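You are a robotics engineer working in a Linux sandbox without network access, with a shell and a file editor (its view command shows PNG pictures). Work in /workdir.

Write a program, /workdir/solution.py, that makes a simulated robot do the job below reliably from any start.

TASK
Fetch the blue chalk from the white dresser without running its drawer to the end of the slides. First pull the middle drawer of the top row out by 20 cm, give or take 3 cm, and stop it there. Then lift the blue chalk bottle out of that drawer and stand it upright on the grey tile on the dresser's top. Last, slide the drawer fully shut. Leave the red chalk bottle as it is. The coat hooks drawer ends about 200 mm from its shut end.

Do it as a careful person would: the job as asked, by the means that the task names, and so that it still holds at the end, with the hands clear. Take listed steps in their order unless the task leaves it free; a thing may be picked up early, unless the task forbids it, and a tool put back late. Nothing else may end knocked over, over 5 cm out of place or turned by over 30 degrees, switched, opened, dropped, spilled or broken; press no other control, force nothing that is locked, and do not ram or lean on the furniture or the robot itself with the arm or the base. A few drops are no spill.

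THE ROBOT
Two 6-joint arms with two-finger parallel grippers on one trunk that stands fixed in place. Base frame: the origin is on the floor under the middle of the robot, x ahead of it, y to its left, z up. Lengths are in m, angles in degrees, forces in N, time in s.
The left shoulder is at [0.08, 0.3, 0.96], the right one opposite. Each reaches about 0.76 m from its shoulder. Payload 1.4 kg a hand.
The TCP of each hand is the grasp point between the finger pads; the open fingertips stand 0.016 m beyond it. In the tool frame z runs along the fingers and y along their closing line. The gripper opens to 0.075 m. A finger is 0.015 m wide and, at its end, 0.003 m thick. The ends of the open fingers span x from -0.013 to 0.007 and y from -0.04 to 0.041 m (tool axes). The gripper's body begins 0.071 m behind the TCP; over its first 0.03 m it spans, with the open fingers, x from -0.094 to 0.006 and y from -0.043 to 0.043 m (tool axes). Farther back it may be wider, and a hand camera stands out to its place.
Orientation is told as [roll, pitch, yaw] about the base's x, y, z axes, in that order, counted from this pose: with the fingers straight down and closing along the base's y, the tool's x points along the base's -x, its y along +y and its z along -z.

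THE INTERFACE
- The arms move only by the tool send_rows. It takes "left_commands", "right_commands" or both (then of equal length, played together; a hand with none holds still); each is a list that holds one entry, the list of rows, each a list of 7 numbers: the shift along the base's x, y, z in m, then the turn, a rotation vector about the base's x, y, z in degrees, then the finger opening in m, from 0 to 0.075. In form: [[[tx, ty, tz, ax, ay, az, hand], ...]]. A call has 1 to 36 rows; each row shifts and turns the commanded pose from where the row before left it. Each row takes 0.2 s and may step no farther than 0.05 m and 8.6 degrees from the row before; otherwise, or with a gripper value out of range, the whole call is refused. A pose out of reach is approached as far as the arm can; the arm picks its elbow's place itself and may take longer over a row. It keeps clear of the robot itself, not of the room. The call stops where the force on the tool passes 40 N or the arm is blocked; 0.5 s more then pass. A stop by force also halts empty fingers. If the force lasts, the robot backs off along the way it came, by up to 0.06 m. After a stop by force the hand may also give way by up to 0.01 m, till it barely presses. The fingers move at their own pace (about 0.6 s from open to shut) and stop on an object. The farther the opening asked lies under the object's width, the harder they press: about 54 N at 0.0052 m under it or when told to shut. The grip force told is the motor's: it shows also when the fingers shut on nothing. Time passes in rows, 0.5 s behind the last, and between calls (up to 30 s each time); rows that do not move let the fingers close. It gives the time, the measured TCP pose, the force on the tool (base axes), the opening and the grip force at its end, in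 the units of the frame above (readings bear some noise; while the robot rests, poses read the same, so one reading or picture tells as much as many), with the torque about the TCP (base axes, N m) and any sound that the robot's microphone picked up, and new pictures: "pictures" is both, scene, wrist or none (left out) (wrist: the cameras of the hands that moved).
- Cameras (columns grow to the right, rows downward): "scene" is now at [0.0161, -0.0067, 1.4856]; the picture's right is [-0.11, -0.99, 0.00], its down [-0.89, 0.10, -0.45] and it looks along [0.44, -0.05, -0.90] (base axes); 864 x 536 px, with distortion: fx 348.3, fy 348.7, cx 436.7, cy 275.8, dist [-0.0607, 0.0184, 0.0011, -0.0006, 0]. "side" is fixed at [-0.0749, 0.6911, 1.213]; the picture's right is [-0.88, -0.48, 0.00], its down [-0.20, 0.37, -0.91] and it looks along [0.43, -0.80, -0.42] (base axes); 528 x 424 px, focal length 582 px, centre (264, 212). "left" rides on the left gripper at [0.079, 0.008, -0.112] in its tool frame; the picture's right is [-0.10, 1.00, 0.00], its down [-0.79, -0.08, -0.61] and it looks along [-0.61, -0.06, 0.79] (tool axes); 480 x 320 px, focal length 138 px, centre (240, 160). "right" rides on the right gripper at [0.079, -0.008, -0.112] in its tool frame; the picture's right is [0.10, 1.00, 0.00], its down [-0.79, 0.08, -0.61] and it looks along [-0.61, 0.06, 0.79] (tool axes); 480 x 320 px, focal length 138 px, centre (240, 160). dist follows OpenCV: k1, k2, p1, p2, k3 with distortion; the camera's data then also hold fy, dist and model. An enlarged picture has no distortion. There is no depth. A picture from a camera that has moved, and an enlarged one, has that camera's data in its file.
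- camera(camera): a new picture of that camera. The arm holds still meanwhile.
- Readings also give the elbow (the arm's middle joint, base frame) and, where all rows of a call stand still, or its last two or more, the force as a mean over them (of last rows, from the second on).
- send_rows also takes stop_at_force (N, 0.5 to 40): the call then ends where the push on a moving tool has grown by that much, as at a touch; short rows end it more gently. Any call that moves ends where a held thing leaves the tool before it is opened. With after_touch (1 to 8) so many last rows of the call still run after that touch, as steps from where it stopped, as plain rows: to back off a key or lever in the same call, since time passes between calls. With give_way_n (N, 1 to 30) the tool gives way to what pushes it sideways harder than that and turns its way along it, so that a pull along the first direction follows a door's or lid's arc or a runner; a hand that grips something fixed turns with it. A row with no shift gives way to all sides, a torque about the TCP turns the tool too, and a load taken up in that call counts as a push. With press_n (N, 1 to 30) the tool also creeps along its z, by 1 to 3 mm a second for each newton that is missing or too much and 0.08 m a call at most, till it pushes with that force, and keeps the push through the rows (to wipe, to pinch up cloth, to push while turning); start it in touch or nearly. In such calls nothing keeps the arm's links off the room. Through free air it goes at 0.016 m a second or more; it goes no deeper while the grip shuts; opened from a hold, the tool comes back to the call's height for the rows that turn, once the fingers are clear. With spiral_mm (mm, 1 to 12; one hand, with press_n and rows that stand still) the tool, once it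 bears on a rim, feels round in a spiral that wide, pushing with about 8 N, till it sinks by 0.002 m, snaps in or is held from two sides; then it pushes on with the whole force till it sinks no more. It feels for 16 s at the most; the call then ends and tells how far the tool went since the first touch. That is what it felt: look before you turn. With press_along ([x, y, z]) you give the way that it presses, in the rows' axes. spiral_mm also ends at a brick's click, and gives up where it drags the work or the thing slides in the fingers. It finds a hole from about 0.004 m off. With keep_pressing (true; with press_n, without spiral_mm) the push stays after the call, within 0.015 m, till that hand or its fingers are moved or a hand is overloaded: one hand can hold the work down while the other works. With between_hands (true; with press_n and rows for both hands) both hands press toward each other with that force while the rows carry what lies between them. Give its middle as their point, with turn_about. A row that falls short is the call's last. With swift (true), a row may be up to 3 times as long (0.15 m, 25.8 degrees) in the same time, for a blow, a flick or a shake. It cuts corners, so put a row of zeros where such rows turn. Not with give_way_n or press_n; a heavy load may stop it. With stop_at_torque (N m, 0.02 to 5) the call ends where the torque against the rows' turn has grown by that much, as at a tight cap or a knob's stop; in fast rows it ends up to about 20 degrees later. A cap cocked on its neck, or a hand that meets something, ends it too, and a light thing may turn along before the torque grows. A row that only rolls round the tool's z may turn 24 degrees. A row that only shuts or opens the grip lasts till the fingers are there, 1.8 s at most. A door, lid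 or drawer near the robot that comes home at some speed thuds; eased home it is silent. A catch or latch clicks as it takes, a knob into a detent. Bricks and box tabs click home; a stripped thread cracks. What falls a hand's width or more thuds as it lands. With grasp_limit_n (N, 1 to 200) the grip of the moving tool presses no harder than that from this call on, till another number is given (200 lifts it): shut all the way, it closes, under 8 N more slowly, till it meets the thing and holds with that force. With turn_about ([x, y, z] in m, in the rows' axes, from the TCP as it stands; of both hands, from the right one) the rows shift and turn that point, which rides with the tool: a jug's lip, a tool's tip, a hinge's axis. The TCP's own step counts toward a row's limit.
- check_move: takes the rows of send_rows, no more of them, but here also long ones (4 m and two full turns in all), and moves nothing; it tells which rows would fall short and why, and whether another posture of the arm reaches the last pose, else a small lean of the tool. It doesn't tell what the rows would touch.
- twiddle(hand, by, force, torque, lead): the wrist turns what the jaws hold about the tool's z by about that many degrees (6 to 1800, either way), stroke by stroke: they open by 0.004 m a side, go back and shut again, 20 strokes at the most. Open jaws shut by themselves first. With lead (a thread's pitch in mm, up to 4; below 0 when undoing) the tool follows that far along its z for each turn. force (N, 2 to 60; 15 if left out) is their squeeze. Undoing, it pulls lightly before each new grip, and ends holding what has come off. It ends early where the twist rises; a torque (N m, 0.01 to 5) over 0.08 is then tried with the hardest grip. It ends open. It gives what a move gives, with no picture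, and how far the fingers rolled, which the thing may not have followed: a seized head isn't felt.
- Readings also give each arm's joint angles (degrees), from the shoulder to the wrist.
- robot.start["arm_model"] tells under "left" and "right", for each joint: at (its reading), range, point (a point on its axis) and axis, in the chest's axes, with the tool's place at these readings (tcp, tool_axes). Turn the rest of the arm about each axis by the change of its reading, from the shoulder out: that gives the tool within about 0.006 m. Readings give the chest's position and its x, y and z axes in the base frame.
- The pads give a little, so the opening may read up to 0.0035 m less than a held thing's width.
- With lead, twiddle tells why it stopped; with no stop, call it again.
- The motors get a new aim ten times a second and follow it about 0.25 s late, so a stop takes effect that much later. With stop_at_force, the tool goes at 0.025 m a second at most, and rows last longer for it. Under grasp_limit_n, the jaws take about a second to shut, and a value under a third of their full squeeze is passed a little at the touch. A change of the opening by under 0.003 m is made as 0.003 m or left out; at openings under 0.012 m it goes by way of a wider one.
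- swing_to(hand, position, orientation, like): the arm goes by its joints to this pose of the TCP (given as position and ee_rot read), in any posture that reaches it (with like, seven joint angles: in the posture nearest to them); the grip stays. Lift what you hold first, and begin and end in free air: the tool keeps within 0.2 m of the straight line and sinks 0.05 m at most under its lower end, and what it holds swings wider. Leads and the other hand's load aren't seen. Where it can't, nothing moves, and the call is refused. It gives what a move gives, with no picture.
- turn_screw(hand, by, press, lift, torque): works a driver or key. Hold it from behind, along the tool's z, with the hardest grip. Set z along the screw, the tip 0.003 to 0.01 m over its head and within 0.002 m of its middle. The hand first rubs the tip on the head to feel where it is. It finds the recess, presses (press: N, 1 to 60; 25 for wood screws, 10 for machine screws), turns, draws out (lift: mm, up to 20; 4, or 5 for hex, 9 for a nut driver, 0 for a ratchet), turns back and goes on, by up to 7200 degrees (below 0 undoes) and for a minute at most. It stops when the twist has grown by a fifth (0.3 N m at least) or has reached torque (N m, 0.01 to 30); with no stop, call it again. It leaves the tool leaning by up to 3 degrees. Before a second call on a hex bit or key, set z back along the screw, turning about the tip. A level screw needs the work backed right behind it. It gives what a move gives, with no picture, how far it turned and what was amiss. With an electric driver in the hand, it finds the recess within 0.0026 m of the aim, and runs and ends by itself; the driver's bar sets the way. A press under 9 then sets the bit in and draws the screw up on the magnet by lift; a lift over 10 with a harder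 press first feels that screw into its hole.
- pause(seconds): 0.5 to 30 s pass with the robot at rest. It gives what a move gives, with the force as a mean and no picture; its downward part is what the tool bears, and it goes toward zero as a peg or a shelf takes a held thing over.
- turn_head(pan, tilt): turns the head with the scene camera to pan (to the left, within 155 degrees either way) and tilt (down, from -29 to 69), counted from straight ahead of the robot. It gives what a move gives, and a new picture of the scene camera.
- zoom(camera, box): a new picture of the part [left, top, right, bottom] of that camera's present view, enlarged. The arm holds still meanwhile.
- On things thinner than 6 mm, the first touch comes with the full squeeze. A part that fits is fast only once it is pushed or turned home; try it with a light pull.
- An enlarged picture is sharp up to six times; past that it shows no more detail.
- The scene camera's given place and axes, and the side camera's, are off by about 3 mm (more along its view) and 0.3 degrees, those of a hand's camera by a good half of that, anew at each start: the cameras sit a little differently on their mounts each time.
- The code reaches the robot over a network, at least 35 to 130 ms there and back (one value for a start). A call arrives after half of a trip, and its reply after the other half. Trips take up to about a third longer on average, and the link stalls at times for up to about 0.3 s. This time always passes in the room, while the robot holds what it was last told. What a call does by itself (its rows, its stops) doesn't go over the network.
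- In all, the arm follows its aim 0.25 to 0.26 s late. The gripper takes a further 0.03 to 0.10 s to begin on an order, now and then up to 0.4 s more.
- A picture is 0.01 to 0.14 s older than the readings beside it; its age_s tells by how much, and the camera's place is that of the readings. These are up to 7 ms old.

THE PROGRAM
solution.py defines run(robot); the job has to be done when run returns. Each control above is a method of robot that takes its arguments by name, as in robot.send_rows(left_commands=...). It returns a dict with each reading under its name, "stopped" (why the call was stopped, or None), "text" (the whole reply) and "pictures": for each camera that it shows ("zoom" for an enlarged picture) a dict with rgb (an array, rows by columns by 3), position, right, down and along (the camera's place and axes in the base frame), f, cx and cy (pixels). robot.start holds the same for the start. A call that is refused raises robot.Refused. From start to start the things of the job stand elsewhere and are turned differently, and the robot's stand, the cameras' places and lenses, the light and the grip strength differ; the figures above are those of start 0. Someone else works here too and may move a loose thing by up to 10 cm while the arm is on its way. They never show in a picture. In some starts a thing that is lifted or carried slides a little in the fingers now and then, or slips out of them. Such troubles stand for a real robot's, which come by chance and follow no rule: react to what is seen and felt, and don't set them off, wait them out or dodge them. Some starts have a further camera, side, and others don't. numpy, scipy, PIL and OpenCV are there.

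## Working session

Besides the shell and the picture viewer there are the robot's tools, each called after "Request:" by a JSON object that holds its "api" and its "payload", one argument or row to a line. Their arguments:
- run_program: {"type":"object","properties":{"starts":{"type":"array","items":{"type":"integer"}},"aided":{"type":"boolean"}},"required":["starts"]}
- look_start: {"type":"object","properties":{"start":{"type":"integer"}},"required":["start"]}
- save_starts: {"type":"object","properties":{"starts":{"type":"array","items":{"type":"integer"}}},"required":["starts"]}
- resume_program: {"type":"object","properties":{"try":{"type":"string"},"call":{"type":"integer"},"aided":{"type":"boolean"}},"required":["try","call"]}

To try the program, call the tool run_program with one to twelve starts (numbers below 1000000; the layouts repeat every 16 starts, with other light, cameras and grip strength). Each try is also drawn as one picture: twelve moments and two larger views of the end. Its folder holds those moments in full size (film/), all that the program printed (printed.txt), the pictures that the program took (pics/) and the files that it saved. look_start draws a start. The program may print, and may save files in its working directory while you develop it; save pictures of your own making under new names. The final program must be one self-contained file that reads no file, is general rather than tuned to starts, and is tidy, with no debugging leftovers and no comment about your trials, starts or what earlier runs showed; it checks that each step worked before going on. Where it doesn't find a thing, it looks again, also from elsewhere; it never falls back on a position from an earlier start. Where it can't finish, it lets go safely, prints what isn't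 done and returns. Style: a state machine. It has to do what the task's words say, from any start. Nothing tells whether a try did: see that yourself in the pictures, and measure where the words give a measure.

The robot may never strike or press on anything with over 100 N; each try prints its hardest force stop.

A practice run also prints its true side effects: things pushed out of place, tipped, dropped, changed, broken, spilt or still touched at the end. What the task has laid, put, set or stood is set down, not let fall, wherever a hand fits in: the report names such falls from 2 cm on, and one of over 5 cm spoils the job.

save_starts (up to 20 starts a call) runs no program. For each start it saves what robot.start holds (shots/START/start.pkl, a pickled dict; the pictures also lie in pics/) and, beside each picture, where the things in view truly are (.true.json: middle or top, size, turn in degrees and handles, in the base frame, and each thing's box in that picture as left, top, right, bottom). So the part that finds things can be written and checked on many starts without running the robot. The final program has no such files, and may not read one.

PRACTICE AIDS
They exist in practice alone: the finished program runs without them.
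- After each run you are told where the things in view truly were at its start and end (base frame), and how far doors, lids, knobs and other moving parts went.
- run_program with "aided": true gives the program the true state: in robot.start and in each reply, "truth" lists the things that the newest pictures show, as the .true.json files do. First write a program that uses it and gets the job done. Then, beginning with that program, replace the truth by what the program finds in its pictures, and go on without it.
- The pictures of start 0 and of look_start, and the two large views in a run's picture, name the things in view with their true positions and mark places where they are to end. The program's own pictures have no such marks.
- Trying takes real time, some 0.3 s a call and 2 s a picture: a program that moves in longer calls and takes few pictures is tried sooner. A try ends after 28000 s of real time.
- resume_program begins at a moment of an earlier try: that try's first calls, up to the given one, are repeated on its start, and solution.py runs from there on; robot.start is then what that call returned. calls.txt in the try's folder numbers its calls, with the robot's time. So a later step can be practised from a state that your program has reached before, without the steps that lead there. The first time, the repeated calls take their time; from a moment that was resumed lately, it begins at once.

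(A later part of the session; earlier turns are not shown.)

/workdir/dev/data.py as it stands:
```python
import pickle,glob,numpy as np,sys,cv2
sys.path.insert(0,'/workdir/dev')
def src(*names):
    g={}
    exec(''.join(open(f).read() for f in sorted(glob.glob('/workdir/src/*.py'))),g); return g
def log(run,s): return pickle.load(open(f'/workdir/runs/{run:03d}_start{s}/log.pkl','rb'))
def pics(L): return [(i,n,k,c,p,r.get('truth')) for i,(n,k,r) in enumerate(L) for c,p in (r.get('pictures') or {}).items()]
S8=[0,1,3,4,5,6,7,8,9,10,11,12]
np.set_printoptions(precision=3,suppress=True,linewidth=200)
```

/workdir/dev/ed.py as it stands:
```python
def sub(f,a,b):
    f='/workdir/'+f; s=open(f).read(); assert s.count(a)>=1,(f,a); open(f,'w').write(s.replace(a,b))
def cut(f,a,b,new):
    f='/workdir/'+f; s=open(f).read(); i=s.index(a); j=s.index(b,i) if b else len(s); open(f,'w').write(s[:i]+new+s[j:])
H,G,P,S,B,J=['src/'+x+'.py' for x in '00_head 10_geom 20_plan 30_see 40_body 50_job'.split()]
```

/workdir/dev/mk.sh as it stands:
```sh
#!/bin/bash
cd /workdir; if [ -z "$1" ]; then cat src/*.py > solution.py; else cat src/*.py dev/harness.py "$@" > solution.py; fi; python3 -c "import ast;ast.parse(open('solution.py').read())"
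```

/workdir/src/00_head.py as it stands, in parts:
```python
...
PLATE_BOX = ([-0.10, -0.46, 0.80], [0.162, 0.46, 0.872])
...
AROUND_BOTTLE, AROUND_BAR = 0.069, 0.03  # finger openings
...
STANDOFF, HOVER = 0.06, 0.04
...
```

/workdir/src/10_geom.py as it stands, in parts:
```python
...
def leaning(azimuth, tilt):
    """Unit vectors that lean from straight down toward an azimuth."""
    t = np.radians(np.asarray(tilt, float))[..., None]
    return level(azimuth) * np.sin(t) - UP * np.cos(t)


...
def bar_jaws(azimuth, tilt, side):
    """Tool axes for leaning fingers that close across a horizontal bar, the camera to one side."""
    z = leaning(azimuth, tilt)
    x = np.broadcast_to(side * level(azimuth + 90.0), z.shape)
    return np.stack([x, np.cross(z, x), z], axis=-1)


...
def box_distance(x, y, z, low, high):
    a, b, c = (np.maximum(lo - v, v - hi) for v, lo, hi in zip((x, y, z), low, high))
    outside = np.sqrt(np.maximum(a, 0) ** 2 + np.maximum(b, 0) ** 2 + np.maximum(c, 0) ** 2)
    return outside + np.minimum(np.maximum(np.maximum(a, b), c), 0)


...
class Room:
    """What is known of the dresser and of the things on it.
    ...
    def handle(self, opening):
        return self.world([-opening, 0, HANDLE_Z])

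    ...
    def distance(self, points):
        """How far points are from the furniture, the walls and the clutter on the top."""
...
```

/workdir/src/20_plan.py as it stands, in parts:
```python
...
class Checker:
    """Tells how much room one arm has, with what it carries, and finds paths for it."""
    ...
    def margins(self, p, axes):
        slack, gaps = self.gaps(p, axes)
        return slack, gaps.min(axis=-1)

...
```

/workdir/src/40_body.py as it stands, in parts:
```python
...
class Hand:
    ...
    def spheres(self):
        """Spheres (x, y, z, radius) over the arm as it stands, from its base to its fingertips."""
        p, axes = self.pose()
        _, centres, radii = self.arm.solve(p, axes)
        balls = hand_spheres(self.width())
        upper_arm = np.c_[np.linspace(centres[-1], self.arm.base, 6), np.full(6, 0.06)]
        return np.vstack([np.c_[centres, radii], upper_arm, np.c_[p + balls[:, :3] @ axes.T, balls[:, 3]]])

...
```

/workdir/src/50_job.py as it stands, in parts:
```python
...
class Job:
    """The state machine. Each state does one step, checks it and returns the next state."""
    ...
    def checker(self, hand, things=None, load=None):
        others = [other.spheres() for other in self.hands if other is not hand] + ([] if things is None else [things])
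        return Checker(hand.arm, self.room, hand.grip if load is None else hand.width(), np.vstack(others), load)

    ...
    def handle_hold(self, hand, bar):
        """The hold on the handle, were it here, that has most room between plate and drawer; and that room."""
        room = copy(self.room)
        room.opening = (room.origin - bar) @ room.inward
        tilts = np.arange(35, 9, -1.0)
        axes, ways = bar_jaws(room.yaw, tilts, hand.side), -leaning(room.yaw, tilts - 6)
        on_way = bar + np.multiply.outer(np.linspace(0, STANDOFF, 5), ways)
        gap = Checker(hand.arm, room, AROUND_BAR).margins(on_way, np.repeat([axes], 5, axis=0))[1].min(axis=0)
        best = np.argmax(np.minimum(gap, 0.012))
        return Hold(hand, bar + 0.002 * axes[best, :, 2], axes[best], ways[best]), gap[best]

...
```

```bash
cd /workdir && cat dev/q2.py; cat > dev/q3.py <<'EOF'
from data import *
g=src(); globals().update(g)
L=log(13,0)
class R: start=L[0][2]; Refused=Exception
job=Job(R()); 
for x in (0.462,0.512):
  job.room=Room([x,0,0],0.0); room=job.room; hand=job.hands[1]
  for o in (0,0.19,0.2,0.205,0.212):
    room.opening=o; bar=room.handle(o)
    tilts=np.arange(40,9,-2.0)
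    axes,ways=bar_jaws(0.0,tilts,hand.side),-leaning(0.0,tilts-6)
    on_way = bar + np.multiply.outer(np.linspace(0, STANDOFF, 5), ways)
    c=Checker(hand.arm, room, AROUND_BAR)
    sl,cen,rad=c.spheres(on_way,np.repeat([axes],5,axis=0))
    plate=(box_distance(*np.moveaxis(cen,-1,0),*PLATE_BOX)-rad).min(axis=(0,2))
    rm=(room.distance(cen)-rad).min(axis=(0,2))
    print(x,o); print('  t',tilts); print('  plate',(plate*1000).round(0)); print('  room',(rm*1000).round(0)); print('  slack',sl.min(axis=0).round(0))
EOF
cd dev && python3 q3.py
```

```text
from ov import *
class R: pass
L=log(13,0); r=R(); r.start=L[0][2]; job=Job(r); h=job.hands[1]; out=[]
bo=Bottle(np.array([.406,.092,.593]),UP)
for i,j in ((49,48),(52,51),(55,54),(59,58),(63,62),(67,66)):
    h.reading=L[j][2]; v=View(L[i][2]['pictures']['zoom']); p,axes=h.pose(); turn=axes@h.read()[1].T
    v.position,v.axes=p+turn@(v.position-h.read()[0]),v.axes@turn.T
    m=match_bottle(v,bo,h.wrist(),HAND_DOUBT); h.correct(-m[0]@m[1],m[1].T)
    print(i,(h.error[0]*1000).round(1),np.degrees(Rotation.from_matrix(h.error[1]).as_rotvec()).round(1))
    im=np.ascontiguousarray(L[i][2]['pictures']['zoom']['rgb'][:,:,::-1]); im=np.clip(255*(im/255.)**.6,0,255).astype(np.uint8)
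    for q in v.chalk_blue(): cv2.polylines(im,[q],True,(0,255,255),1)
    for q in blue_edges(v,bo.in_base(*m),.003): cv2.circle(im,tuple(q.round().astype(int)),1,(0,0,255),-1)
    cv2.polylines(im,[cv2.convexHull(v.pixels(bo.in_base(*m).body()).round().astype(np.int32))],True,(0,255,0),1); out.append(im)
sheet(out,3)
job.room=Room([.462,.05,0],0.)
for o in (0,.1,.19,.195,.2,.205,.212):
    hd,gap=job.handle_hold(job.hands[0],job.room.handle(o)); print(o,np.degrees(np.arccos(-hd.axes[2,2])),gap)
for s in S8:
    L=log(8,s); P=pics(L)[-8:]; room=find_dresser(View(P[0][4])); room.opening=.2
    b=find_bottle(View(P[7][4]),room,FLOOR_Z); t=[t for t in P[7][5] if t['name']=='chalk bottle' and t['centre'][2]<.8][0]
    print(s,b and (b.foot[:2]-t['centre'][:2],b.axis),len(blue_over(View(P[5][4]),room,TOP_Z)))
0.462 0
  t [40. 38. 36. 34. 32. 30. 28. 26. 24. 22. 20. 18. 16. 14. 12. 10.]
  plate [116. 124. 133. 139. 144. 148. 151. 154. 156. 156. 156. 156. 155. 152. 148. 144.]
  room [11. 11. 11. 11. 11. 11. 12. 12. 12. 12. 12. 12.  8.  5.  2. -1.]
  slack [56. 56. 56. 56. 56. 56. 55. 55. 54. 54. 53. 49. 44. 39. 34. 30.]
0.462 0.19
  t [40. 38. 36. 34. 32. 30. 28. 26. 24. 22. 20. 18. 16. 14. 12. 10.]
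  plate [-45. -40. -34. -28. -23. -17. -10.  -4.   3.  10.  17.  24.  30.  36.  41.  46.]
  room [11. 11. 11. 11. 11. 11. 12. 12. 12. 12. 12. 12. 10.  8.  6.  3.]
  slack [49. 51. 53. 55. 57. 59. 61. 62. 62. 63. 64. 63. 61. 60. 58. 57.]
0.462 0.2
  t [40. 38. 36. 34. 32. 30. 28. 26. 24. 22. 20. 18. 16. 14. 12. 10.]
  plate [-50. -46. -42. -38. -33. -27. -20. -13.  -6.   1.   7.  14.  20.  26.  31.  36.]
  room [11. 11. 11. 11. 11. 11. 12. 12. 12. 12. 12. 12. 10.  8.  6.  3.]
  slack [49. 51. 53. 55. 57. 59. 60. 61. 62. 63. 64. 63. 61. 60. 59. 57.]
0.462 0.205
  t [40. 38. 36. 34. 32. 30. 28. 26. 24. 22. 20. 18. 16. 14. 12. 10.]
  plate [-52. -47. -42. -38. -34. -31. -24. -18. -11.  -4.   3.   9.  15.  21.  26.  31.]
  room [11. 11. 11. 11. 11. 11. 12. 12. 12. 12. 12. 12. 10.  8.  6.  3.]
  slack [49. 51. 53. 55. 57. 59. 60. 61. 61. 62. 63. 63. 62. 60. 59. 57.]
0.462 0.212
  t [40. 38. 36. 34. 32. 30. 28. 26. 24. 22. 20. 18. 16. 14. 12. 10.]
  plate [-58. -54. -49. -43. -38. -33. -27. -23. -16. -10.  -4.   2.   8.  14.  19.  24.]
  room [11. 11. 11. 11. 11. 11. 12. 12. 12. 12. 12. 12. 10.  8.  6.  3.]
  slack [48. 51. 53. 55. 57. 59. 60. 60. 61. 62. 63. 63. 62. 60. 59. 57.]
0.512 0
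  t [40. 38. 36. 34. 32. 30. 28. 26. 24. 22. 20. 18. 16. 14. 12. 10.]
  plate [145. 146. 148. 149. 150. 150. 149. 147. 144. 141. 137. 132. 127. 120. 111.  94.]
  room [11. 11. 11. 11. 11. 11. 12. 12. 12. 12. 12. 11.  8.  4.  2. -1.]
  slack [51. 51. 51. 50. 50. 47. 42. 38. 33. 29. 24. 19. 14.  9.  4. -2.]
0.512 0.19
  t [40. 38. 36. 34. 32. 30. 28. 26. 24. 22. 20. 18. 16. 14. 12. 10.]
  plate [-10.  -3.   5.  13.  21.  28.  36.  43.  51.  58.  65.  72.  79.  85.  91.  96.]
  room [11. 11. 11. 11. 11. 11. 12. 12. 12. 12. 12. 12. 10.  8.  6.  3.]
  slack [51. 53. 55. 57. 59. 61. 63. 65. 67. 66. 64. 62. 60. 58. 56. 54.]
0.512 0.2
  t [40. 38. 36. 34. 32. 30. 28. 26. 24. 22. 20. 18. 16. 14. 12. 10.]
  plate [-19. -12.  -4.   4.  12.  19.  27.  34.  41.  49.  56.  62.  69.  75.  81.  86.]
  room [11. 11. 11. 11. 11. 11. 12. 12. 12. 12. 12. 12. 10.  8.  6.  3.]
  slack [50. 52. 54. 56. 59. 61. 63. 65. 66. 66. 64. 62. 60. 58. 56. 54.]
0.512 0.205
  t [40. 38. 36. 34. 32. 30. 28. 26. 24. 22. 20. 18. 16. 14. 12. 10.]
  plate [-23. -15.  -8.   0.   8.  15.  22.  29.  37.  44.  51.  57.  64.  70.  76.  81.]
  room [11. 11. 11. 11. 11. 11. 12. 12. 12. 12. 12. 12. 10.  8.  6.  3.]
  slack [50. 52. 54. 56. 58. 60. 62. 64. 66. 66. 64. 62. 61. 59. 57. 55.]
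0.512 0.212
  t [40. 38. 36. 34. 32. 30. 28. 26. 24. 22. 20. 18. 16. 14. 12. 10.]
  plate [-25. -19. -13.  -6.   1.   8.  15.  23.  30.  37.  44.  51.  57.  64.  69.  74.]
  room [11. 11. 11. 11. 11. 11. 12. 12. 12. 12. 12. 12. 10.  8.  6.  3.]
  slack [50. 52. 54. 56. 58. 60. 62. 64. 65. 66. 64. 63. 61. 59. 57. 55.]
```

```bash
cd /workdir && python3 - <<'EOF'
import sys; sys.path.insert(0,'dev')
from ed import *
sub(J,'''        gap = Checker(hand.arm, room, AROUND_BAR).margins(on_way, np.repeat([axes], 5, axis=0))[1].min(axis=0)
        best = np.argmax(np.minimum(gap, 0.012))
''','''        checker = Checker(hand.arm, room, AROUND_BAR)
        checker.balls = checker.balls[checker.balls[:, 2] < -0.03]  # the fingertips have the same room at any tilt
        gap = checker.margins(on_way, np.repeat([axes], 5, axis=0))[1].min(axis=0)
        best = np.argmax(np.minimum(gap, 0.03))
''')
EOF
cat > dev/q3.py <<'EOF'
from data import *
g=src(); globals().update(g)
L=log(13,0)
class R: start=L[0][2]; Refused=Exception
job=Job(R()); 
for x in (0.462,0.512,.562):
  job.room=Room([x,0,0],0.0); room=job.room; hand=job.hands[1]
  for o in (0,0.19,0.2,0.204,0.206,0.212):
    hd,gap=job.handle_hold(hand,room.handle(o)); print(x,o,round(np.degrees(np.arccos(-hd.axes[2,2]))),round(gap*1000,1))
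EOF
cd dev && python3 q3.py; cd ..; dev/mk.sh dev/none.py
```

```text
0.462 0 35 28.6
0.462 0.19 20 15.1
0.462 0.2 18 12.7
0.462 0.204 17 11.5
0.462 0.206 17 11.0
0.462 0.212 15 9.1
0.512 0 35 28.6
0.512 0.19 31 24.4
0.512 0.2 29 23.0
0.512 0.204 28 22.5
0.512 0.206 27 21.6
0.512 0.212 26 20.7
0.562 0 35 28.6
0.562 0.19 35 28.6
0.562 0.2 35 28.6
0.562 0.204 35 28.6
0.562 0.206 35 28.6
0.562 0.212 35 28.6
```

Request:
{"api": "run_program", "payload": {
  "starts": [0,1,3],
  "aided": true
}}

```text
start 0: the program ran to its end; ended at 181 s after 132 calls; force stops 0; side effects: none; picture: runs/014_start0/film.png
truly, at the start (base frame, m): coat hooks drawer middle [0.647, 0.05, 0.645], slid to 0.0 (shut 0.0, open 0.32); floor tile middle [0.595, -0.063, 0.844], turned -4.0 degrees; wall tile middle [0.596, -0.43, 0.864], turned -91.0 degrees; wall tile middle [0.596, -0.428, 0.85], turned -89.0 degrees; wall tile middle [0.596, -0.431, 0.857], turned -91.0 degrees; wall tile middle [0.596, -0.429, 0.843], turned -90.0 degrees; chalk bottle middle [0.67, -0.303, 0.92], turned -90.0 degrees; paint tin middle [0.611, 0.471, 0.901], turned -92.0 degrees; wall tile middle [0.685, -0.431, 0.864], turned -89.0 degrees; wall tile middle [0.686, -0.429, 0.857], turned -94.0 degrees; wall tile middle [0.686, -0.428, 0.85], turned -87.0 degrees; wall tile middle [0.686, -0.432, 0.843], turned -94.0 degrees; bulbs drawer middle [0.647, -0.386, 0.645], slid to 0.0 (shut 0.0, open 0.32); wood filler tub middle [0.61, 0.612, 0.882], turned -88.0 degrees; paint tin middle [0.734, 0.47, 0.901], turned -86.0 degrees; rosettes drawer middle [0.647, 0.486, 0.645], slid to 0.0 (shut 0.0, open 0.32)
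truly, at the end (base frame, m): coat hooks drawer middle [0.647, 0.05, 0.645], slid to -0.0 (shut 0.0, open 0.32); chalk bottle middle [0.601, -0.062, 0.929], turned 19.0 degrees; floor tile middle [0.595, -0.063, 0.844], turned -4.0 degrees; wall tile middle [0.596, -0.43, 0.864], turned -91.0 degrees; wall tile middle [0.596, -0.431, 0.857], turned -91.0 degrees; wall tile middle [0.596, -0.428, 0.85], turned -89.0 degrees; wall tile middle [0.596, -0.429, 0.843], turned -90.0 degrees; paint tin middle [0.611, 0.471, 0.901], turned -92.0 degrees; wood filler tub middle [0.61, 0.612, 0.882], turned -88.0 degrees
truly, parts that move: coat hooks drawer slides from 0 (shut) to 320 (open) mm: 0 at the start, 0 to 206.9 on the way, -0 at the end; bulbs drawer slides from 0 (shut) to 320 (open) mm: 0 at the start, 0 to 0 on the way, 0 at the end; rosettes drawer slides from 0 (shut) to 320 (open) mm: 0 at the start, 0 to 0 on the way, 0 at the end; spare drawer slides from 0 (shut) to 320 (open) mm: 0 at the start, 0 to 0 on the way, 0 at the end
Done: the blue chalk stands on the tile and the drawer is shut.

start 1: the program ran to its end; ended at 244 s after 172 calls; force stops 0; side effects: none; picture: runs/014_start1/film.png
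truly, at the start (base frame, m): coat hooks drawer middle [0.747, 0.05, 0.645], slid to 0.0 (shut 0.0, open 0.32); floor tile middle [0.733, -0.029, 0.844], turned -45.0 degrees; wall tile middle [0.696, -0.43, 0.864], turned -91.0 degrees; wall tile middle [0.696, -0.428, 0.85], turned -89.0 degrees; wall tile middle [0.696, -0.431, 0.857], turned -91.0 degrees; wall tile middle [0.696, -0.429, 0.843], turned -90.0 degrees; paint tin middle [0.711, 0.471, 0.901], turned -92.0 degrees; chalk bottle middle [0.77, -0.283, 0.92], turned -90.0 degrees; wall tile middle [0.785, -0.431, 0.864], turned -89.0 degrees; wall tile middle [0.786, -0.429, 0.857], turned -94.0 degrees; wall tile middle [0.786, -0.428, 0.85], turned -87.0 degrees; wall tile middle [0.786, -0.432, 0.843], turned -94.0 degrees; bulbs drawer middle [0.747, -0.386, 0.645], slid to 0.0 (shut 0.0, open 0.32); wood filler tub middle [0.71, 0.612, 0.882], turned -88.0 degrees
truly, at the end (base frame, m): coat hooks drawer middle [0.747, 0.05, 0.645], slid to 0.0 (shut 0.0, open 0.32); chalk bottle middle [0.745, -0.02, 0.929], turned 79.0 degrees; floor tile middle [0.733, -0.029, 0.844], turned -45.0 degrees
truly, parts that move: coat hooks drawer slides from 0 (shut) to 320 (open) mm: 0 at the start, 0 to 208 on the way, 0 at the end; bulbs drawer slides from 0 (shut) to 320 (open) mm: 0 at the start, 0 to 0 on the way, 0 at the end; spare drawer slides from 0 (shut) to 320 (open) mm: 0 at the start, 0 to 0 on the way, 0 at the end
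set_down: the right hand is held back
recover: the right hand is held back
recover: the right hand is held back
Done: the blue chalk stands on the tile and the drawer is shut.

start 3: the program ran to its end; ended at 333 s after 249 calls; force stops 0; side effects: none; picture: runs/014_start3/film.png
truly, at the start (base frame, m): coat hooks drawer middle [0.647, 0.05, 0.645], slid to 0.0 (shut 0.0, open 0.32); floor tile middle [0.785, -0.009, 0.844], turned 129.0 degrees; wall tile middle [0.596, -0.43, 0.864], turned -91.0 degrees; wall tile middle [0.596, -0.428, 0.85], turned -89.0 degrees; wall tile middle [0.596, -0.431, 0.857], turned -91.0 degrees; wall tile middle [0.596, -0.429, 0.843], turned -90.0 degrees; paint tin middle [0.611, 0.471, 0.901], turned -92.0 degrees; wall tile middle [0.685, -0.431, 0.864], turned -89.0 degrees; wall tile middle [0.686, -0.429, 0.857], turned -94.0 degrees; wall tile middle [0.686, -0.428, 0.85], turned -87.0 degrees; wall tile middle [0.686, -0.432, 0.843], turned -94.0 degrees; bulbs drawer middle [0.647, -0.386, 0.645], slid to 0.0 (shut 0.0, open 0.32); paint tin middle [0.734, 0.47, 0.901], turned -86.0 degrees; wood filler tub middle [0.61, 0.612, 0.882], turned -88.0 degrees; rosettes drawer middle [0.647, 0.486, 0.645], slid to 0.0 (shut 0.0, open 0.32)
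truly, at the end (base frame, m): coat hooks drawer middle [0.647, 0.05, 0.645], slid to -0.0 (shut 0.0, open 0.32); chalk bottle middle [0.764, -0.005, 0.929], turned -58.0 degrees; floor tile middle [0.785, -0.009, 0.844], turned 129.0 degrees; paint tin middle [0.611, 0.471, 0.901], turned -92.0 degrees; wall tile middle [0.596, -0.43, 0.864], turned -91.0 degrees; wall tile middle [0.596, -0.431, 0.857], turned -91.0 degrees; wall tile middle [0.596, -0.428, 0.85], turned -89.0 degrees; wall tile middle [0.596, -0.429, 0.843], turned -90.0 degrees; wood filler tub middle [0.61, 0.612, 0.882], turned -88.0 degrees
truly, parts that move: coat hooks drawer slides from 0 (shut) to 320 (open) mm: 0 at the start, 0 to 179.5 on the way, -0 at the end; bulbs drawer slides from 0 (shut) to 320 (open) mm: 0 at the start, 0 to 0 on the way, 0 at the end; rosettes drawer slides from 0 (shut) to 320 (open) mm: 0 at the start, 0 to 0 on the way, 0 at the end; spare drawer slides from 0 (shut) to 320 (open) mm: 0 at the start, 0 to 0 on the way, 0 at the end
set_down: the left hand is held back
set_down: the left hand is held back
set_down: the left hand is held back
set_down: the left hand is held back
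set_down: the left hand is held back
set_down: the left hand is held back
leave_handle: the left hand is held back
Done: the blue chalk stands on the tile and the drawer is shut.
```

View /workdir/runs/014_start3/film.png

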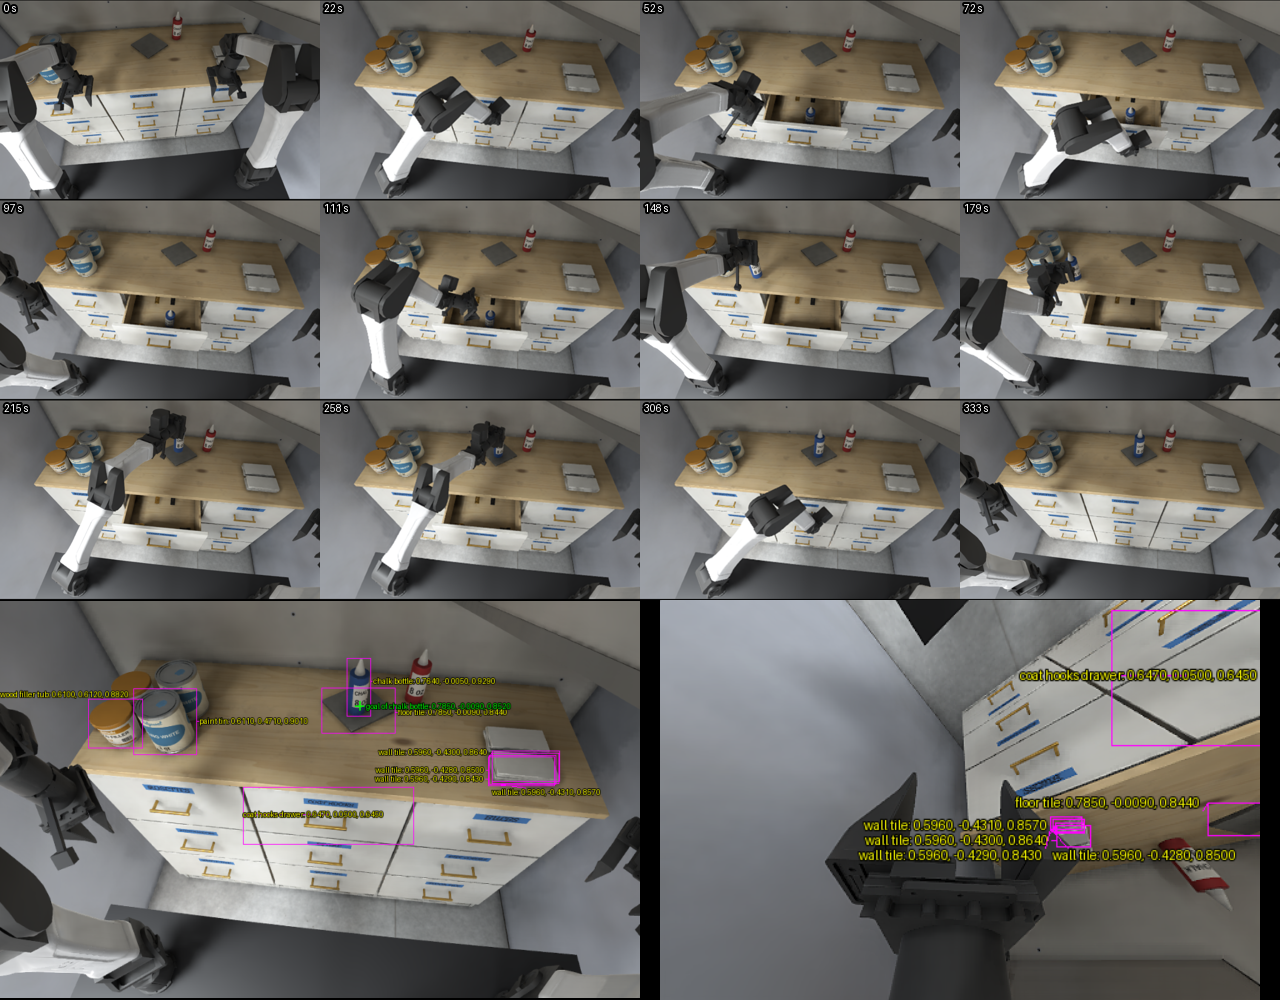

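```bash
cd /workdir && cut -c1-230 runs/014_start3/log.txt | head -130
```

```text
STATE find_dresser cpu1
  [1] t1.8 l n6 d[-89.   0.  74.] a[0. 0. 0.] g0.075 -> [0.3124, 0.2982, 0.958] [-0.1, -0.4, -0.6] lag [-3.  0.  2.] F [3.5, -0.6, 1.1] w 0.0751 0.1  
  [2] t3.6 r n6 d[-87.   1.  75.] a[0. 0. 0.] g0.075 -> [0.3132, -0.3024, 0.9597] [-0.4, -0.1, 0.0] lag [-3.  0.  0.] F [6.9, -0.8, 1.2] w 0.0751 0.1  
  [3] t5.8 l n8 d[-69. 157.   2.] a[ 3. -9. 41.] g0.075 -> [0.2404, 0.4562, 0.9624] [0.3, -9.7, 40.0] lag [ 0. -1. -0.] F [2.3, 0.5, 1.8] w 0.0751 0.1  
  [4] t8.0 r n8 d[ -69. -151.    0.] a[ -3. -10. -40.] g0.075 -> [0.241, -0.452, 0.9594] [-0.2, -9.6, -39.6] lag [ 0. -1.  1.] F [1.1, 0.7, -0.5] w 0.0751 0.0  
  [5] turn_head {'pan': 6.53415571124556, 'tilt': 57.0}
  [6] zoom {'camera': 'scene', 'box': [367, 261, 511, 350]}
  SEE match_handle (array([0.4646, 0.053 , 0.703 ]), array([ 0., -0.,  0.]))
  END find_dresser opening 0.0 bottle None held None hold None None err []
STATE grip_handle cpu1
  [7] t10.8 l n1 d[0. 0. 0.] a[0. 0. 0.] g0.030 -> [0.2404, 0.4564, 0.9621] [0.3, -10.0, 40.3] lag [ 0. -1.  0.] F [1.8, 0.0, 0.7] w 0.0306 0.0  
  [8] t13.6 l n10 d[  94. -175.  -92.] a[ 16. -13. -53.] g0.030 -> [0.3331, 0.2806, 0.8708] [11.5, -22.3, -16.6] lag [ 2.  0. -0.] F [-2.2, 0.7, 1.0] w 0.0306 0.1  
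  [9] t16.4 l n11 d[  82. -181.  -93.] a[ 33.   3. -53.] g0.030 -> [0.4168, 0.1035, 0.7799] [35.7, 0.4, -76.2] lag [ 0. -4. -3.] F [-3.4, 5.1, 3.1] w 0.0306 0.1  
  [10] zoom {'camera': 'left', 'box': [161, 97, 307, 195]}
  SEE match_handle (array([0.4582, 0.0322, 0.7105]), array([-2.9, -0.3, -2.4]))
  ERR [(array([14. ,  3.8,  7.6]), array([-0.3,  3.7, -0.3]))]
  [11] t18.0 l n5 d[ -5. -20.   2.] a[-3.  0. -2.] g0.030 -> [0.4123, 0.0824, 0.7783] [34.4, -2.1, -78.8] lag [-0. -2.  1.] F [0.8, -2.8, -1.4] w 0.0306 0.1  
  [12] t19.4 l n4 d[ 20. -45. -20.] a[ -1.  -1. -13.] g0.030 -> [0.4315, 0.0394, 0.7617] [35.5, -3.3, -91.8] lag [ 0. -4. -3.] F [-2.5, 3.4, 2.2] w 0.0306 0.0  
  [13] zoom {'camera': 'left', 'box': [117, 36, 330, 178]}
  SEE match_handle (array([0.4645, 0.0503, 0.7067]), array([-0.2, -0.9,  0.2]))
  ERR [(array([16.8,  2.6, 10.7]), array([0.6, 3.8, 0. ]))]
  [14] t20.7 l n3 d[-4. -3.  0.] a[ 0. -0. -0.] g0.030 -> [0.4294, 0.0342, 0.762] [35.5, -3.4, -92.3] lag [-1. -2. -3.] F [-0.7, 1.8, 1.3] w 0.0306 0.1  
  [15] t22.1 l n4 d[ 13.   3. -26.] a[ 0. -0.  0.] g0.030 -> [0.4397, 0.037, 0.7367] [35.6, -2.9, -91.6] lag [ 1. -2. -4.] F [-2.6, 2.6, 3.1] w 0.0306 0.0  
  [16] zoom {'camera': 'left', 'box': [109, 32, 347, 190]}
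  SEE match_handle (array([0.4646, 0.0548, 0.704 ]), array([ 0.5, -0.6,  0.6]))
  ERR [(array([15.5,  2.3, 11.6]), array([1.1, 3. , 0.2]))]
  [17] t23.9 l n6 d[ 17.   1. -26.] a[ 0. -1.  0.] g0.030 -> [0.4566, 0.0363, 0.7098] [36.3, -2.7, -91.4] lag [ 1.  0. -3.] F [-2.7, 1.1, 2.9] w 0.0306 0.0  
  [18] t24.9 l n1 d[0. 0. 0.] a[0. 0. 0.] g0.000 -> [0.4559, 0.036, 0.7084] [36.0, -2.6, -91.7] lag [ 2.  1. -2.] F [-2.2, 1.9, 2.1] w 0.0097 54.5  
  END grip_handle opening 0.0 bottle None held None hold H left [0.466 0.053 0.701] az-90 t-0 way29 None err [(array([15.5,  2.3, 11.6]), array([1.1, 3. , 0.2]))]
STATE pull_open cpu1
  [20] t27.5 l n10 d[-60.  -0.   0.] a[3. 1. 2.] g0.000 -> [0.4293, 0.0314, 0.7088] [38.8, -2.3, -91.1] lag [-31.   5.  -2.] F [15.8, -2.1, -4.4] w 0.0097 53.6  
  [22] t30.1 l n10 d[-60.  -0.   0.] a[-0.  2.  0.] g0.000 -> [0.3688, 0.0304, 0.7077] [37.3, -1.5, -90.5] lag [-31.   6.  -1.] F [15.2, -1.8, -5.1] w 0.0097 54.1  
  [24] t33.1 l n12 d[-60.  -0.   0.] a[-0. 19. -0.] g0.000 -> [0.3267, 0.0288, 0.7069] [24.3, -1.5, -91.0] lag [-49.   7.  -0.] F [14.2, -1.7, -6.8] w 0.0099 53.4  
  [26] t36.0 l n11 d[-60.  -0.   0.] a[-0. 18.  0.] g0.000 -> [0.2887, 0.0282, 0.7058] [11.6, -1.1, -91.5] lag [-71.   7.   1.] F [14.0, 3.9, -5.6] w 0.0101 54.1  
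  [27] check_move left hand would fall short: row 2, 3, 4 (row 2: the arm would meet the robot's body; short by 0.006 m and 0.0 degrees; no clear posture reaches the last pose from here; it does with the tool turned by [0.0, 30.0,
  END pull_open opening 0.1616 bottle None held None hold H left [0.466 0.053 0.701] az-90 t-0 way29 None err [(array([15.5,  2.3, 11.6]), array([1.1, 3. , 0.2]))]
STATE leave_handle cpu1
  [28] t40.0 l n17 d[71. -7. -1.] a[  0. -31.  -0.] g0.000 -> [0.2877, 0.0311, 0.7081] [26.5, 0.6, -89.8] lag [ 1. -3. -2.] F [2.3, -1.9, 1.9] w 0.0099 53.8  
  [29] t40.9 l n1 d[0. 0. 0.] a[0. 0. 0.] g0.030 -> [0.2882, 0.0294, 0.7075] [26.7, 0.2, -89.8] lag [ 1. -1. -2.] F [-0.6, 2.2, 2.3] w 0.0299 0.1  
  [30] t42.3 l n4 d[-3. -0.  8.] a[ 0. -0. -0.] g0.030 -> [0.285, 0.0295, 0.7096] [26.6, 0.4, -90.0] lag [ 0. -1.  5.] F [1.8, -2.2, -3.5] w 0.0299 0.1  
  [31] t43.9 l n5 d[-4. -0. 17.] a[-0. -0.  0.] g0.030 -> [0.2811, 0.0285, 0.7276] [26.6, 0.0, -89.7] lag [ 0. -0.  4.] F [1.9, -2.6, -2.6] w 0.0299 0.0  
  [32] t45.4 l n5 d[-7.  1. 16.] a[ 0. -0. -0.] g0.030 -> [0.2739, 0.0296, 0.7426] [26.6, 0.0, -89.6] lag [ 0. -1.  5.] F [1.9, -2.3, -2.1] w 0.0299 0.1  
  [33] t47.0 l n5 d[-7. -0. 21.] a[ 0. -0. -0.] g0.030 -> [0.2671, 0.0297, 0.7632] [26.5, 0.3, -89.8] lag [ 0. -1.  6.] F [1.7, -1.9, -2.0] w 0.0299 0.2  
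  [34] t49.2 l n7 d[ 1. 64. 53.] a[-1.  1. 19.] g0.030 -> [0.2672, 0.093, 0.8193] [26.1, 0.0, -71.7] lag [ 1. -0.  3.] F [-0.3, 0.7, -0.3] w 0.0299 0.1  
  [35] t51.5 l n9 d[ 28. 161.  69.] a[-24.  -3.  46.] g0.030 -> [0.2984, 0.2532, 0.8885] [11.0, -17.9, -23.0] lag [-2.  0.  3.] F [4.4, -1.5, -1.0] w 0.0299 0.0  
  [36] t54.1 l n10 d[-35. 173.  77.] a[-15.   5.  52.] g0.030 -> [0.2609, 0.4263, 0.9649] [-2.4, -13.3, 33.2] lag [-0.  1.  3.] F [-2.8, -2.0, -2.5] w 0.0299 0.1  
  [37] t55.5 l n4 d[-7. 34. 10.] a[2. 2. 8.] g0.030 -> [0.2546, 0.4611, 0.977] [0.5, -13.7, 40.9] lag [-0. -0.  1.] F [1.5, -0.9, 0.8] w 0.0299 0.0  
  END leave_handle opening 0.1616 bottle None held None hold None None err []
STATE check_drawer cpu2
  [38] camera {'camera': 'scene'}
  [39] zoom {'camera': 'scene', 'box': [358, 340, 502, 429]}
  SEE match_handle (array([0.302 , 0.0522, 0.703 ]), array([ 0., -0.,  0.]))
  END check_drawer opening 0.1626 bottle None held None hold None None err []
STATE grip_handle cpu2
  [40] t58.5 l n10 d[  49. -163.  -77.] a[ 10.  -7. -53.] g0.030 -> [0.3026, 0.298, 0.9038] [8.0, -19.7, -13.9] lag [ 0. -0. -2.] F [0.4, 1.1, 1.7] w 0.0299 0.1  
  [41] t61.0 l n10 d[ -26. -160.  -75.] a[ 27.   4. -47.] g0.030 -> [0.2751, 0.1394, 0.8265] [26.4, 0.6, -64.5] lag [ 2. -2.  1.] F [-2.0, 5.0, 1.8] w 0.0299 0.0  
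  [42] t62.4 l n4 d[  4. -49. -28.] a[ -0.  -1. -14.] g0.030 -> [0.2797, 0.0922, 0.7993] [27.4, 0.3, -78.3] lag [ 1. -4. -0.] F [-1.9, 3.1, 1.1] w 0.0299 0.1  
  [43] zoom {'camera': 'left', 'box': [147, 84, 298, 185]}
  SEE match_handle None
  [44] t64.2 l n5 d[  2. -40. -42.] a[ -0.   0. -11.] g0.030 -> [0.2818, 0.0508, 0.7585] [27.2, -0.4, -89.9] lag [ 0. -3. -1.] F [0.2, 1.4, 2.2] w 0.0299 0.0  
  [45] zoom {'camera': 'left', 'box': [118, 33, 333, 176]}
  SEE match_handle (array([0.2902, 0.0305, 0.7096]), array([-3.7,  0.8, -2. ]))
  ERR [(array([18.1,  6.8,  9.6]), array([-0.9,  4.1, -0.1]))]
  [46] t65.8 l n5 d[-11. -17.   4.] a[-3.  1. -2.] g0.030 -> [0.2722, 0.0348, 0.7582] [26.1, -2.9, -92.2] lag [-1. -4.  3.] F [2.7, -2.9, -4.1] w 0.0299 0.2  
  [47] t67.0 l n3 d[-2. -0.  6.] a[-1. -0.  1.] g0.030 -> [0.2699, 0.0334, 0.7637] [25.9, -3.8, -91.7] lag [-0. -3.  3.] F [2.0, -5.4, -4.0] w 0.0299 0.0  
  [48] t68.4 l n4 d[ 11.   1. -28.] a[ 0. -0.  0.] g0.030 -> [0.2791, 0.0341, 0.7417] [26.5, -4.3, -91.5] lag [ 2. -2. -2.] F [-0.9, 1.6, 3.0] w 0.0299 0.1  
  [49] zoom {'camera': 'left', 'box': [108, 30, 345, 188]}
  SEE match_handle (array([0.3023, 0.0525, 0.7033]), array([ 0.3, -0.5,  0.3]))
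  ERR [(array([18. ,  6.7,  9.8]), array([-0.4,  3.8,  0. ]))]
  [50] t69.7 l n3 d[ 2.  1. -5.] a[ 1. -0.  0.] g0.030 -> [0.2823, 0.033, 0.7347] [26.3, -3.7, -91.4] lag [ 1. -0. -1.] F [-1.2, 0.8, 2.2] w 0.0299 0.0  
  [51] t71.4 l n6 d[ 10.   2. -27.] a[ 0. -0.  0.] g0.030 -> [0.2914, 0.0356, 0.7091] [26.7, -3.2, -91.3] lag [ 2. -1. -2.] F [-1.8, 2.1, 1.8] w 0.0299 0.0  
  [52] t72.4 l n1 d[0. 0. 0.] a[0. 0. 0.] g0.000 -> [0.29, 0.0355, 0.7081] [26.1, -3.2, -91.4] lag [ 3. -1. -1.] F [-2.4, 2.4, 1.8] w 0.0099 53.3  
  END grip_handle opening 0.1626 bottle None held None hold H left [0.303 0.052 0.701] az-90 t-0 way21 None err [(array([18. ,  6.7,  9.8]), array([-0.4,  3.8,  0. ]))]
STATE pull_open cpu2
  [54] t74.6 l n8 d[-44.  -0.   0.] a[3. 9. 1.] g0.000 -> [0.2836, 0.0315, 0.7078] [24.0, -1.3, -91.0] lag [-35.   3.  -0.] F [14.3, 4.9, -3.0] w 0.0099 54.1  
  [56] t77.8 l n13 d[-45.  -0.   0.] a[-0. 22. -0.] g0.000 -> [0.2663, 0.0309, 0.7075] [10.7, -0.5, -91.1] lag [-62.   3.  -0.] F [11.4, 5.8, 0.2] w 0.0101 53.8  
  [57] check_move left hand would fall short: row 1, 2, 3 (row 1: the arm would meet the robot's body; short by 0.004 m and 0.0 degrees; no clear posture reaches the last pose from here; it does with the tool turned by [0.0, 30.0,
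  END pull_open opening 0.1817 bottle None held None hold H left [0.303 0.052 0.701] az-90 t-0 way21 None err [(array([18. ,  6.7,  9.8]), array([-0.4,  3.8,  0. ]))]
STATE leave_handle cpu3
  [58] t81.4 l n15 d[62. -3.  0.] a[  0. -27.  -0.] g0.000 -> [0.2685, 0.033, 0.7086] [23.0, 0.2, -90.2] lag [-2. -2. -1.] F [2.1, -2.2, 1.0] w 0.0099 54.3  
  [59] t82.4 l n1 d[0. 0. 0.] a[0. 0. 0.] g0.030 -> [0.2674, 0.0325, 0.7083] [23.1, -0.1, -89.9] lag [-1. -2. -1.] F [2.0, -1.0, 0.0] w 0.0299 0.1  
  [60] t83.7 l n4 d[-3. -0.  9.] a[ 0.  0. -0.] g0.030 -> [0.264, 0.0343, 0.7116] [22.7, 0.5, -90.0] lag [-0. -3.  5.] F [0.9, -1.6, -3.1] w 0.0299 0.1  
  [61] t85.3 l n5 d[-3. -2. 17.] a[-1. -0.  0.] g0.030 -> [0.2606, 0.0318, 0.7276] [22.9, -0.2, -89.7] lag [ 0. -3.  5.] F [2.6, -3.9, -4.2] w 0.0299 0.0  
  [62] t86.8 l n5 d[-5.  1. 18.] a[ 0. -0. -0.] g0.030 -> [0.2563, 0.0304, 0.7462] [22.9, -0.5, -89.8] lag [ 0. -1.  5.] F [0.9, -3.0, -1.8] w 0.0299 0.1  
  [63] t88.4 l n5 d[-6.  2. 20.] a[ 0. -0. -0.] g0.030 -> [0.2502, 0.033, 0.7657] [23.4, -0.1, -90.0] lag [-0. -1.  5.] F [1.9, -3.5, -3.6] w 0.0299 0.1  
  [64] t90.6 l n7 d[ 6. 21. 38.] a[0. 1. 9.] g0.030 -> [0.2538, 0.0564, 0.8024] [22.7, 0.7, -81.2] lag [ 2. -3.  6.] F [0.3, 0.2, -2.1] w 0.0299 0.1  
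  [65] t92.7 l n8 d[ 14. 104.  65.] a[-6. -0. 32.] g0.030 -> [0.2707, 0.1576, 0.8723] [20.7, -5.1, -49.5] lag [-0. -1.  1.] F [1.1, -3.2, -1.0] w 0.0299 0.1  
  [66] t95.3 l n10 d[ 26. 170.  54.] a[-28.  -2.  47.] g0.030 -> [0.2951, 0.3284, 0.926] [-4.1, -17.9, 4.0] lag [ 1. -2.  2.] F [-2.0, -1.6, -2.5] w 0.0299 0.0  
  [67] t97.5 l n8 d[-38. 122.  49.] a[-2.  4. 37.] g0.030 -> [0.2587, 0.449, 0.9756] [-3.0, -13.0, 40.6] lag [-0. -1.  2.] F [-0.3, -0.7, -1.8] w 0.0299 0.2  
  END leave_handle opening 0.1817 bottle None held None hold None None err []
STATE check_drawer cpu3
  [68] camera {'camera': 'scene'}
  [69] zoom {'camera': 'scene', 'box': [357, 349, 501, 439]}
  SEE match_handle (array([0.2833, 0.052 , 0.703 ]), array([ 0., -0.,  0.]))
  END check_drawer opening 0.1813 bottle None held None hold None None err []
STATE survey cpu3
  [70] camera {'camera': 'scene'}
  [71] zoom {'camera': 'scene', 'box': [310, 235, 554, 386]}
  SEE find_bottle (None, B[0.4602 0.011  0.593 ][-0. -0.  1.])
  SEE survey_top T[ 0.7909 -0.0023  0.849 ]
  END survey opening 0.1813 bottle B[0.4602 0.011  0.593 ][-0. -0.  1.] held None hold None T[ 0.7909 -0.0023  0.849 ] err []
STATE grasp cpu3
  [72] t100.9 l n1 d[0. 0. 0.] a[0. 0. 0.] g0.069 -> [0.2587, 0.449, 0.9757] [-3.1, -13.0, 40.7] lag [-0. -1.  2.] F [-0.8, -1.4, -0.5] w 0.0689 0.0  
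  [73] t105.1 l n10 d[  82. -164.  -49.] a[ -5. -34. -51.] g0.069 -> [0.3425, 0.2868, 0.9298] [-19.3, -42.6, -3.8] lag [-2. -3. -1.] F [0.2, 1.1, 2.3] w 0.0689 0.0  
  [74] t107.5 l n9 d[  64. -156.  -49.] a[  2. -21. -47.] g0.069 -> [0.4041, 0.1307, 0.8804] [0.2, -59.9, -66.4] lag [ 1. -3. -1.] F [-3.4, 0.2, 0.2] w 0.0689 0.1  
  [75] t109.5 l n7 d[ 13. -61. -75.] a[ -0.   0. -10.] g0.069 -> [0.4172, 0.0694, 0.8068] [-0.7, -60.2, -76.3] lag [ 0. -2. -2.] F [-1.1, 0.8, 2.5] w 0.0689 0.2  
  [76] zoom {'camera': 'left', 'box': [170, 0, 332, 108]}
  SEE match_bottle (B[0.4602 0.011  0.593 ][-0. -0.  1.], B[0.4627 0.0077 0.6078][-0.068 -0.001  0.998])
  ERR [(array([10.4,  7.2,  6.4]), array([-1.5,  0.6, -5.2]))]
  [77] t111.2 l n5 d[-8. -0. 11.] a[ 0. -4. -3.] g0.069 -> [0.4109, 0.0701, 0.8111] [6.7, -60.2, -84.9] lag [-1. -3.  5.] F [3.7, -0.4, -1.2] w 0.0689 0.0  
  [78] t112.9 l n6 d[  1.  -7. -21.] a[-0. -1.  0.] g0.069 -> [0.4119, 0.0612, 0.7986] [9.3, -60.6, -87.3] lag [-1. -1. -3.] F [-0.2, 1.5, 1.6] w 0.0689 0.1  
  [79] t114.9 l n7 d[  2.  -2. -36.] a[0. 1. 2.] g0.069 -> [0.4112, 0.0602, 0.7616] [7.4, -60.3, -84.2] lag [ 1. -2. -2.] F [-2.1, 2.9, 2.6] w 0.0689 0.1  
  [80] t116.5 l n5 d[  5.  -3. -15.] a[-0. -0.  1.] g0.069 -> [0.4165, 0.0569, 0.7463] [7.2, -60.4, -83.5] lag [ 1. -2. -2.] F [-1.4, 1.8, 3.4] w 0.0689 0.0  
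  [81] zoom {'camera': 'left', 'box': [129, 0, 368, 159]}
  SEE match_bottle (B[0.4602 0.011  0.593 ][-0. -0.  1.], B[0.4621 0.0048 0.5935][-0.011  0.011  1.   ])
  ERR [(array([12.2,  7.2,  2.4]), array([-1.8,  1.4, -6. ]))]
  [82] t118.2 l n5 d[  6.  -2. -15.] a[-1. -1.  0.] g0.069 -> [0.4214, 0.0544, 0.7303] [9.6, -60.9, -84.9] lag [ 2. -2. -2.] F [-1.8, 1.0, 3.2] w 0.0689 0.1  
  [83] t119.7 l n5 d[  6.   3. -17.] a[-0.  0.  1.] g0.069 -> [0.4294, 0.055, 0.7142] [9.7, -61.4, -84.0] lag [ 0.  1. -3.] F [-0.6, 0.7, 3.0] w 0.0689 0.2  
  [84] t121.3 l n4 d[ 1.  6. -6.] a[0. 0. 4.] g0.069 -> [0.4319, 0.0604, 0.71] [8.9, -61.4, -79.8] lag [-1.  1. -4.] F [1.4, -0.4, 0.5] w 0.0689 0.0  
  [85] zoom {'camera': 'left', 'box': [109, 22, 356, 187]}
  SEE match_bottle (B[0.4602 0.011  0.593 ][-0. -0.  1.], B[0.4604 0.0117 0.5937][-0.001  0.003  1.   ])
  ERR [(array([12.1,  6.8,  3.5]), array([-1.8,  1.6, -6. ]))]
  [86] t123.0 l n5 d[  5. -15.  -3.] a[ 0. -0.  0.] g0.069 -> [0.4372, 0.048, 0.7077] [9.3, -61.2, -79.7] lag [-1. -1. -4.] F [-2.3, 2.4, 3.8] w 0.0689 0.0  
  [87] t124.4 l n4 d[  5. -14.  -1.] a[ 0.  0. -0.] g0.069 -> [0.4434, 0.0336, 0.7065] [9.1, -61.1, -80.0] lag [-2. -1. -5.] F [-3.8, 2.1, 4.4] w 0.0689 0.0  
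  [88] zoom {'camera': 'left', 'box': [79, 0, 379, 200]}
  SEE match_bottle (B[0.4602 0.011  0.593 ][-0. -0.  1.], B[0.4566 0.0067 0.5941][-0.003  0.009  1.   ])
  ERR [(array([14.1, 10.9,  2.2]), array([-2.6,  2.2, -6.4]))]
  [89] t125.7 l n3 d[-4. -3.  1.] a[-1. -0. -1.] g0.069 -> [0.441, 0.0304, 0.7061] [9.1, -61.3, -80.5] lag [-4. -2. -4.] F [0.9, -0.7, 2.2] w 0.0689 0.1  
  [90] t127.2 l n5 d[  4. -16.  -0.] a[-0. -0. -0.] g0.069 -> [0.4431, 0.0149, 0.7071] [9.4, -61.8, -81.7] lag [-2. -2. -5.] F [-2.7, 2.0, 2.5] w 0.0689 0.0  
  [91] t128.6 l n4 d[  7. -12.  -2.] a[0. 0. 0.] g0.069 -> [0.4501, 0.0031, 0.7053] [8.8, -61.8, -80.9] lag [-2. -2. -6.] F [0.3, 1.3, -0.5] w 0.0689 0.1  
```

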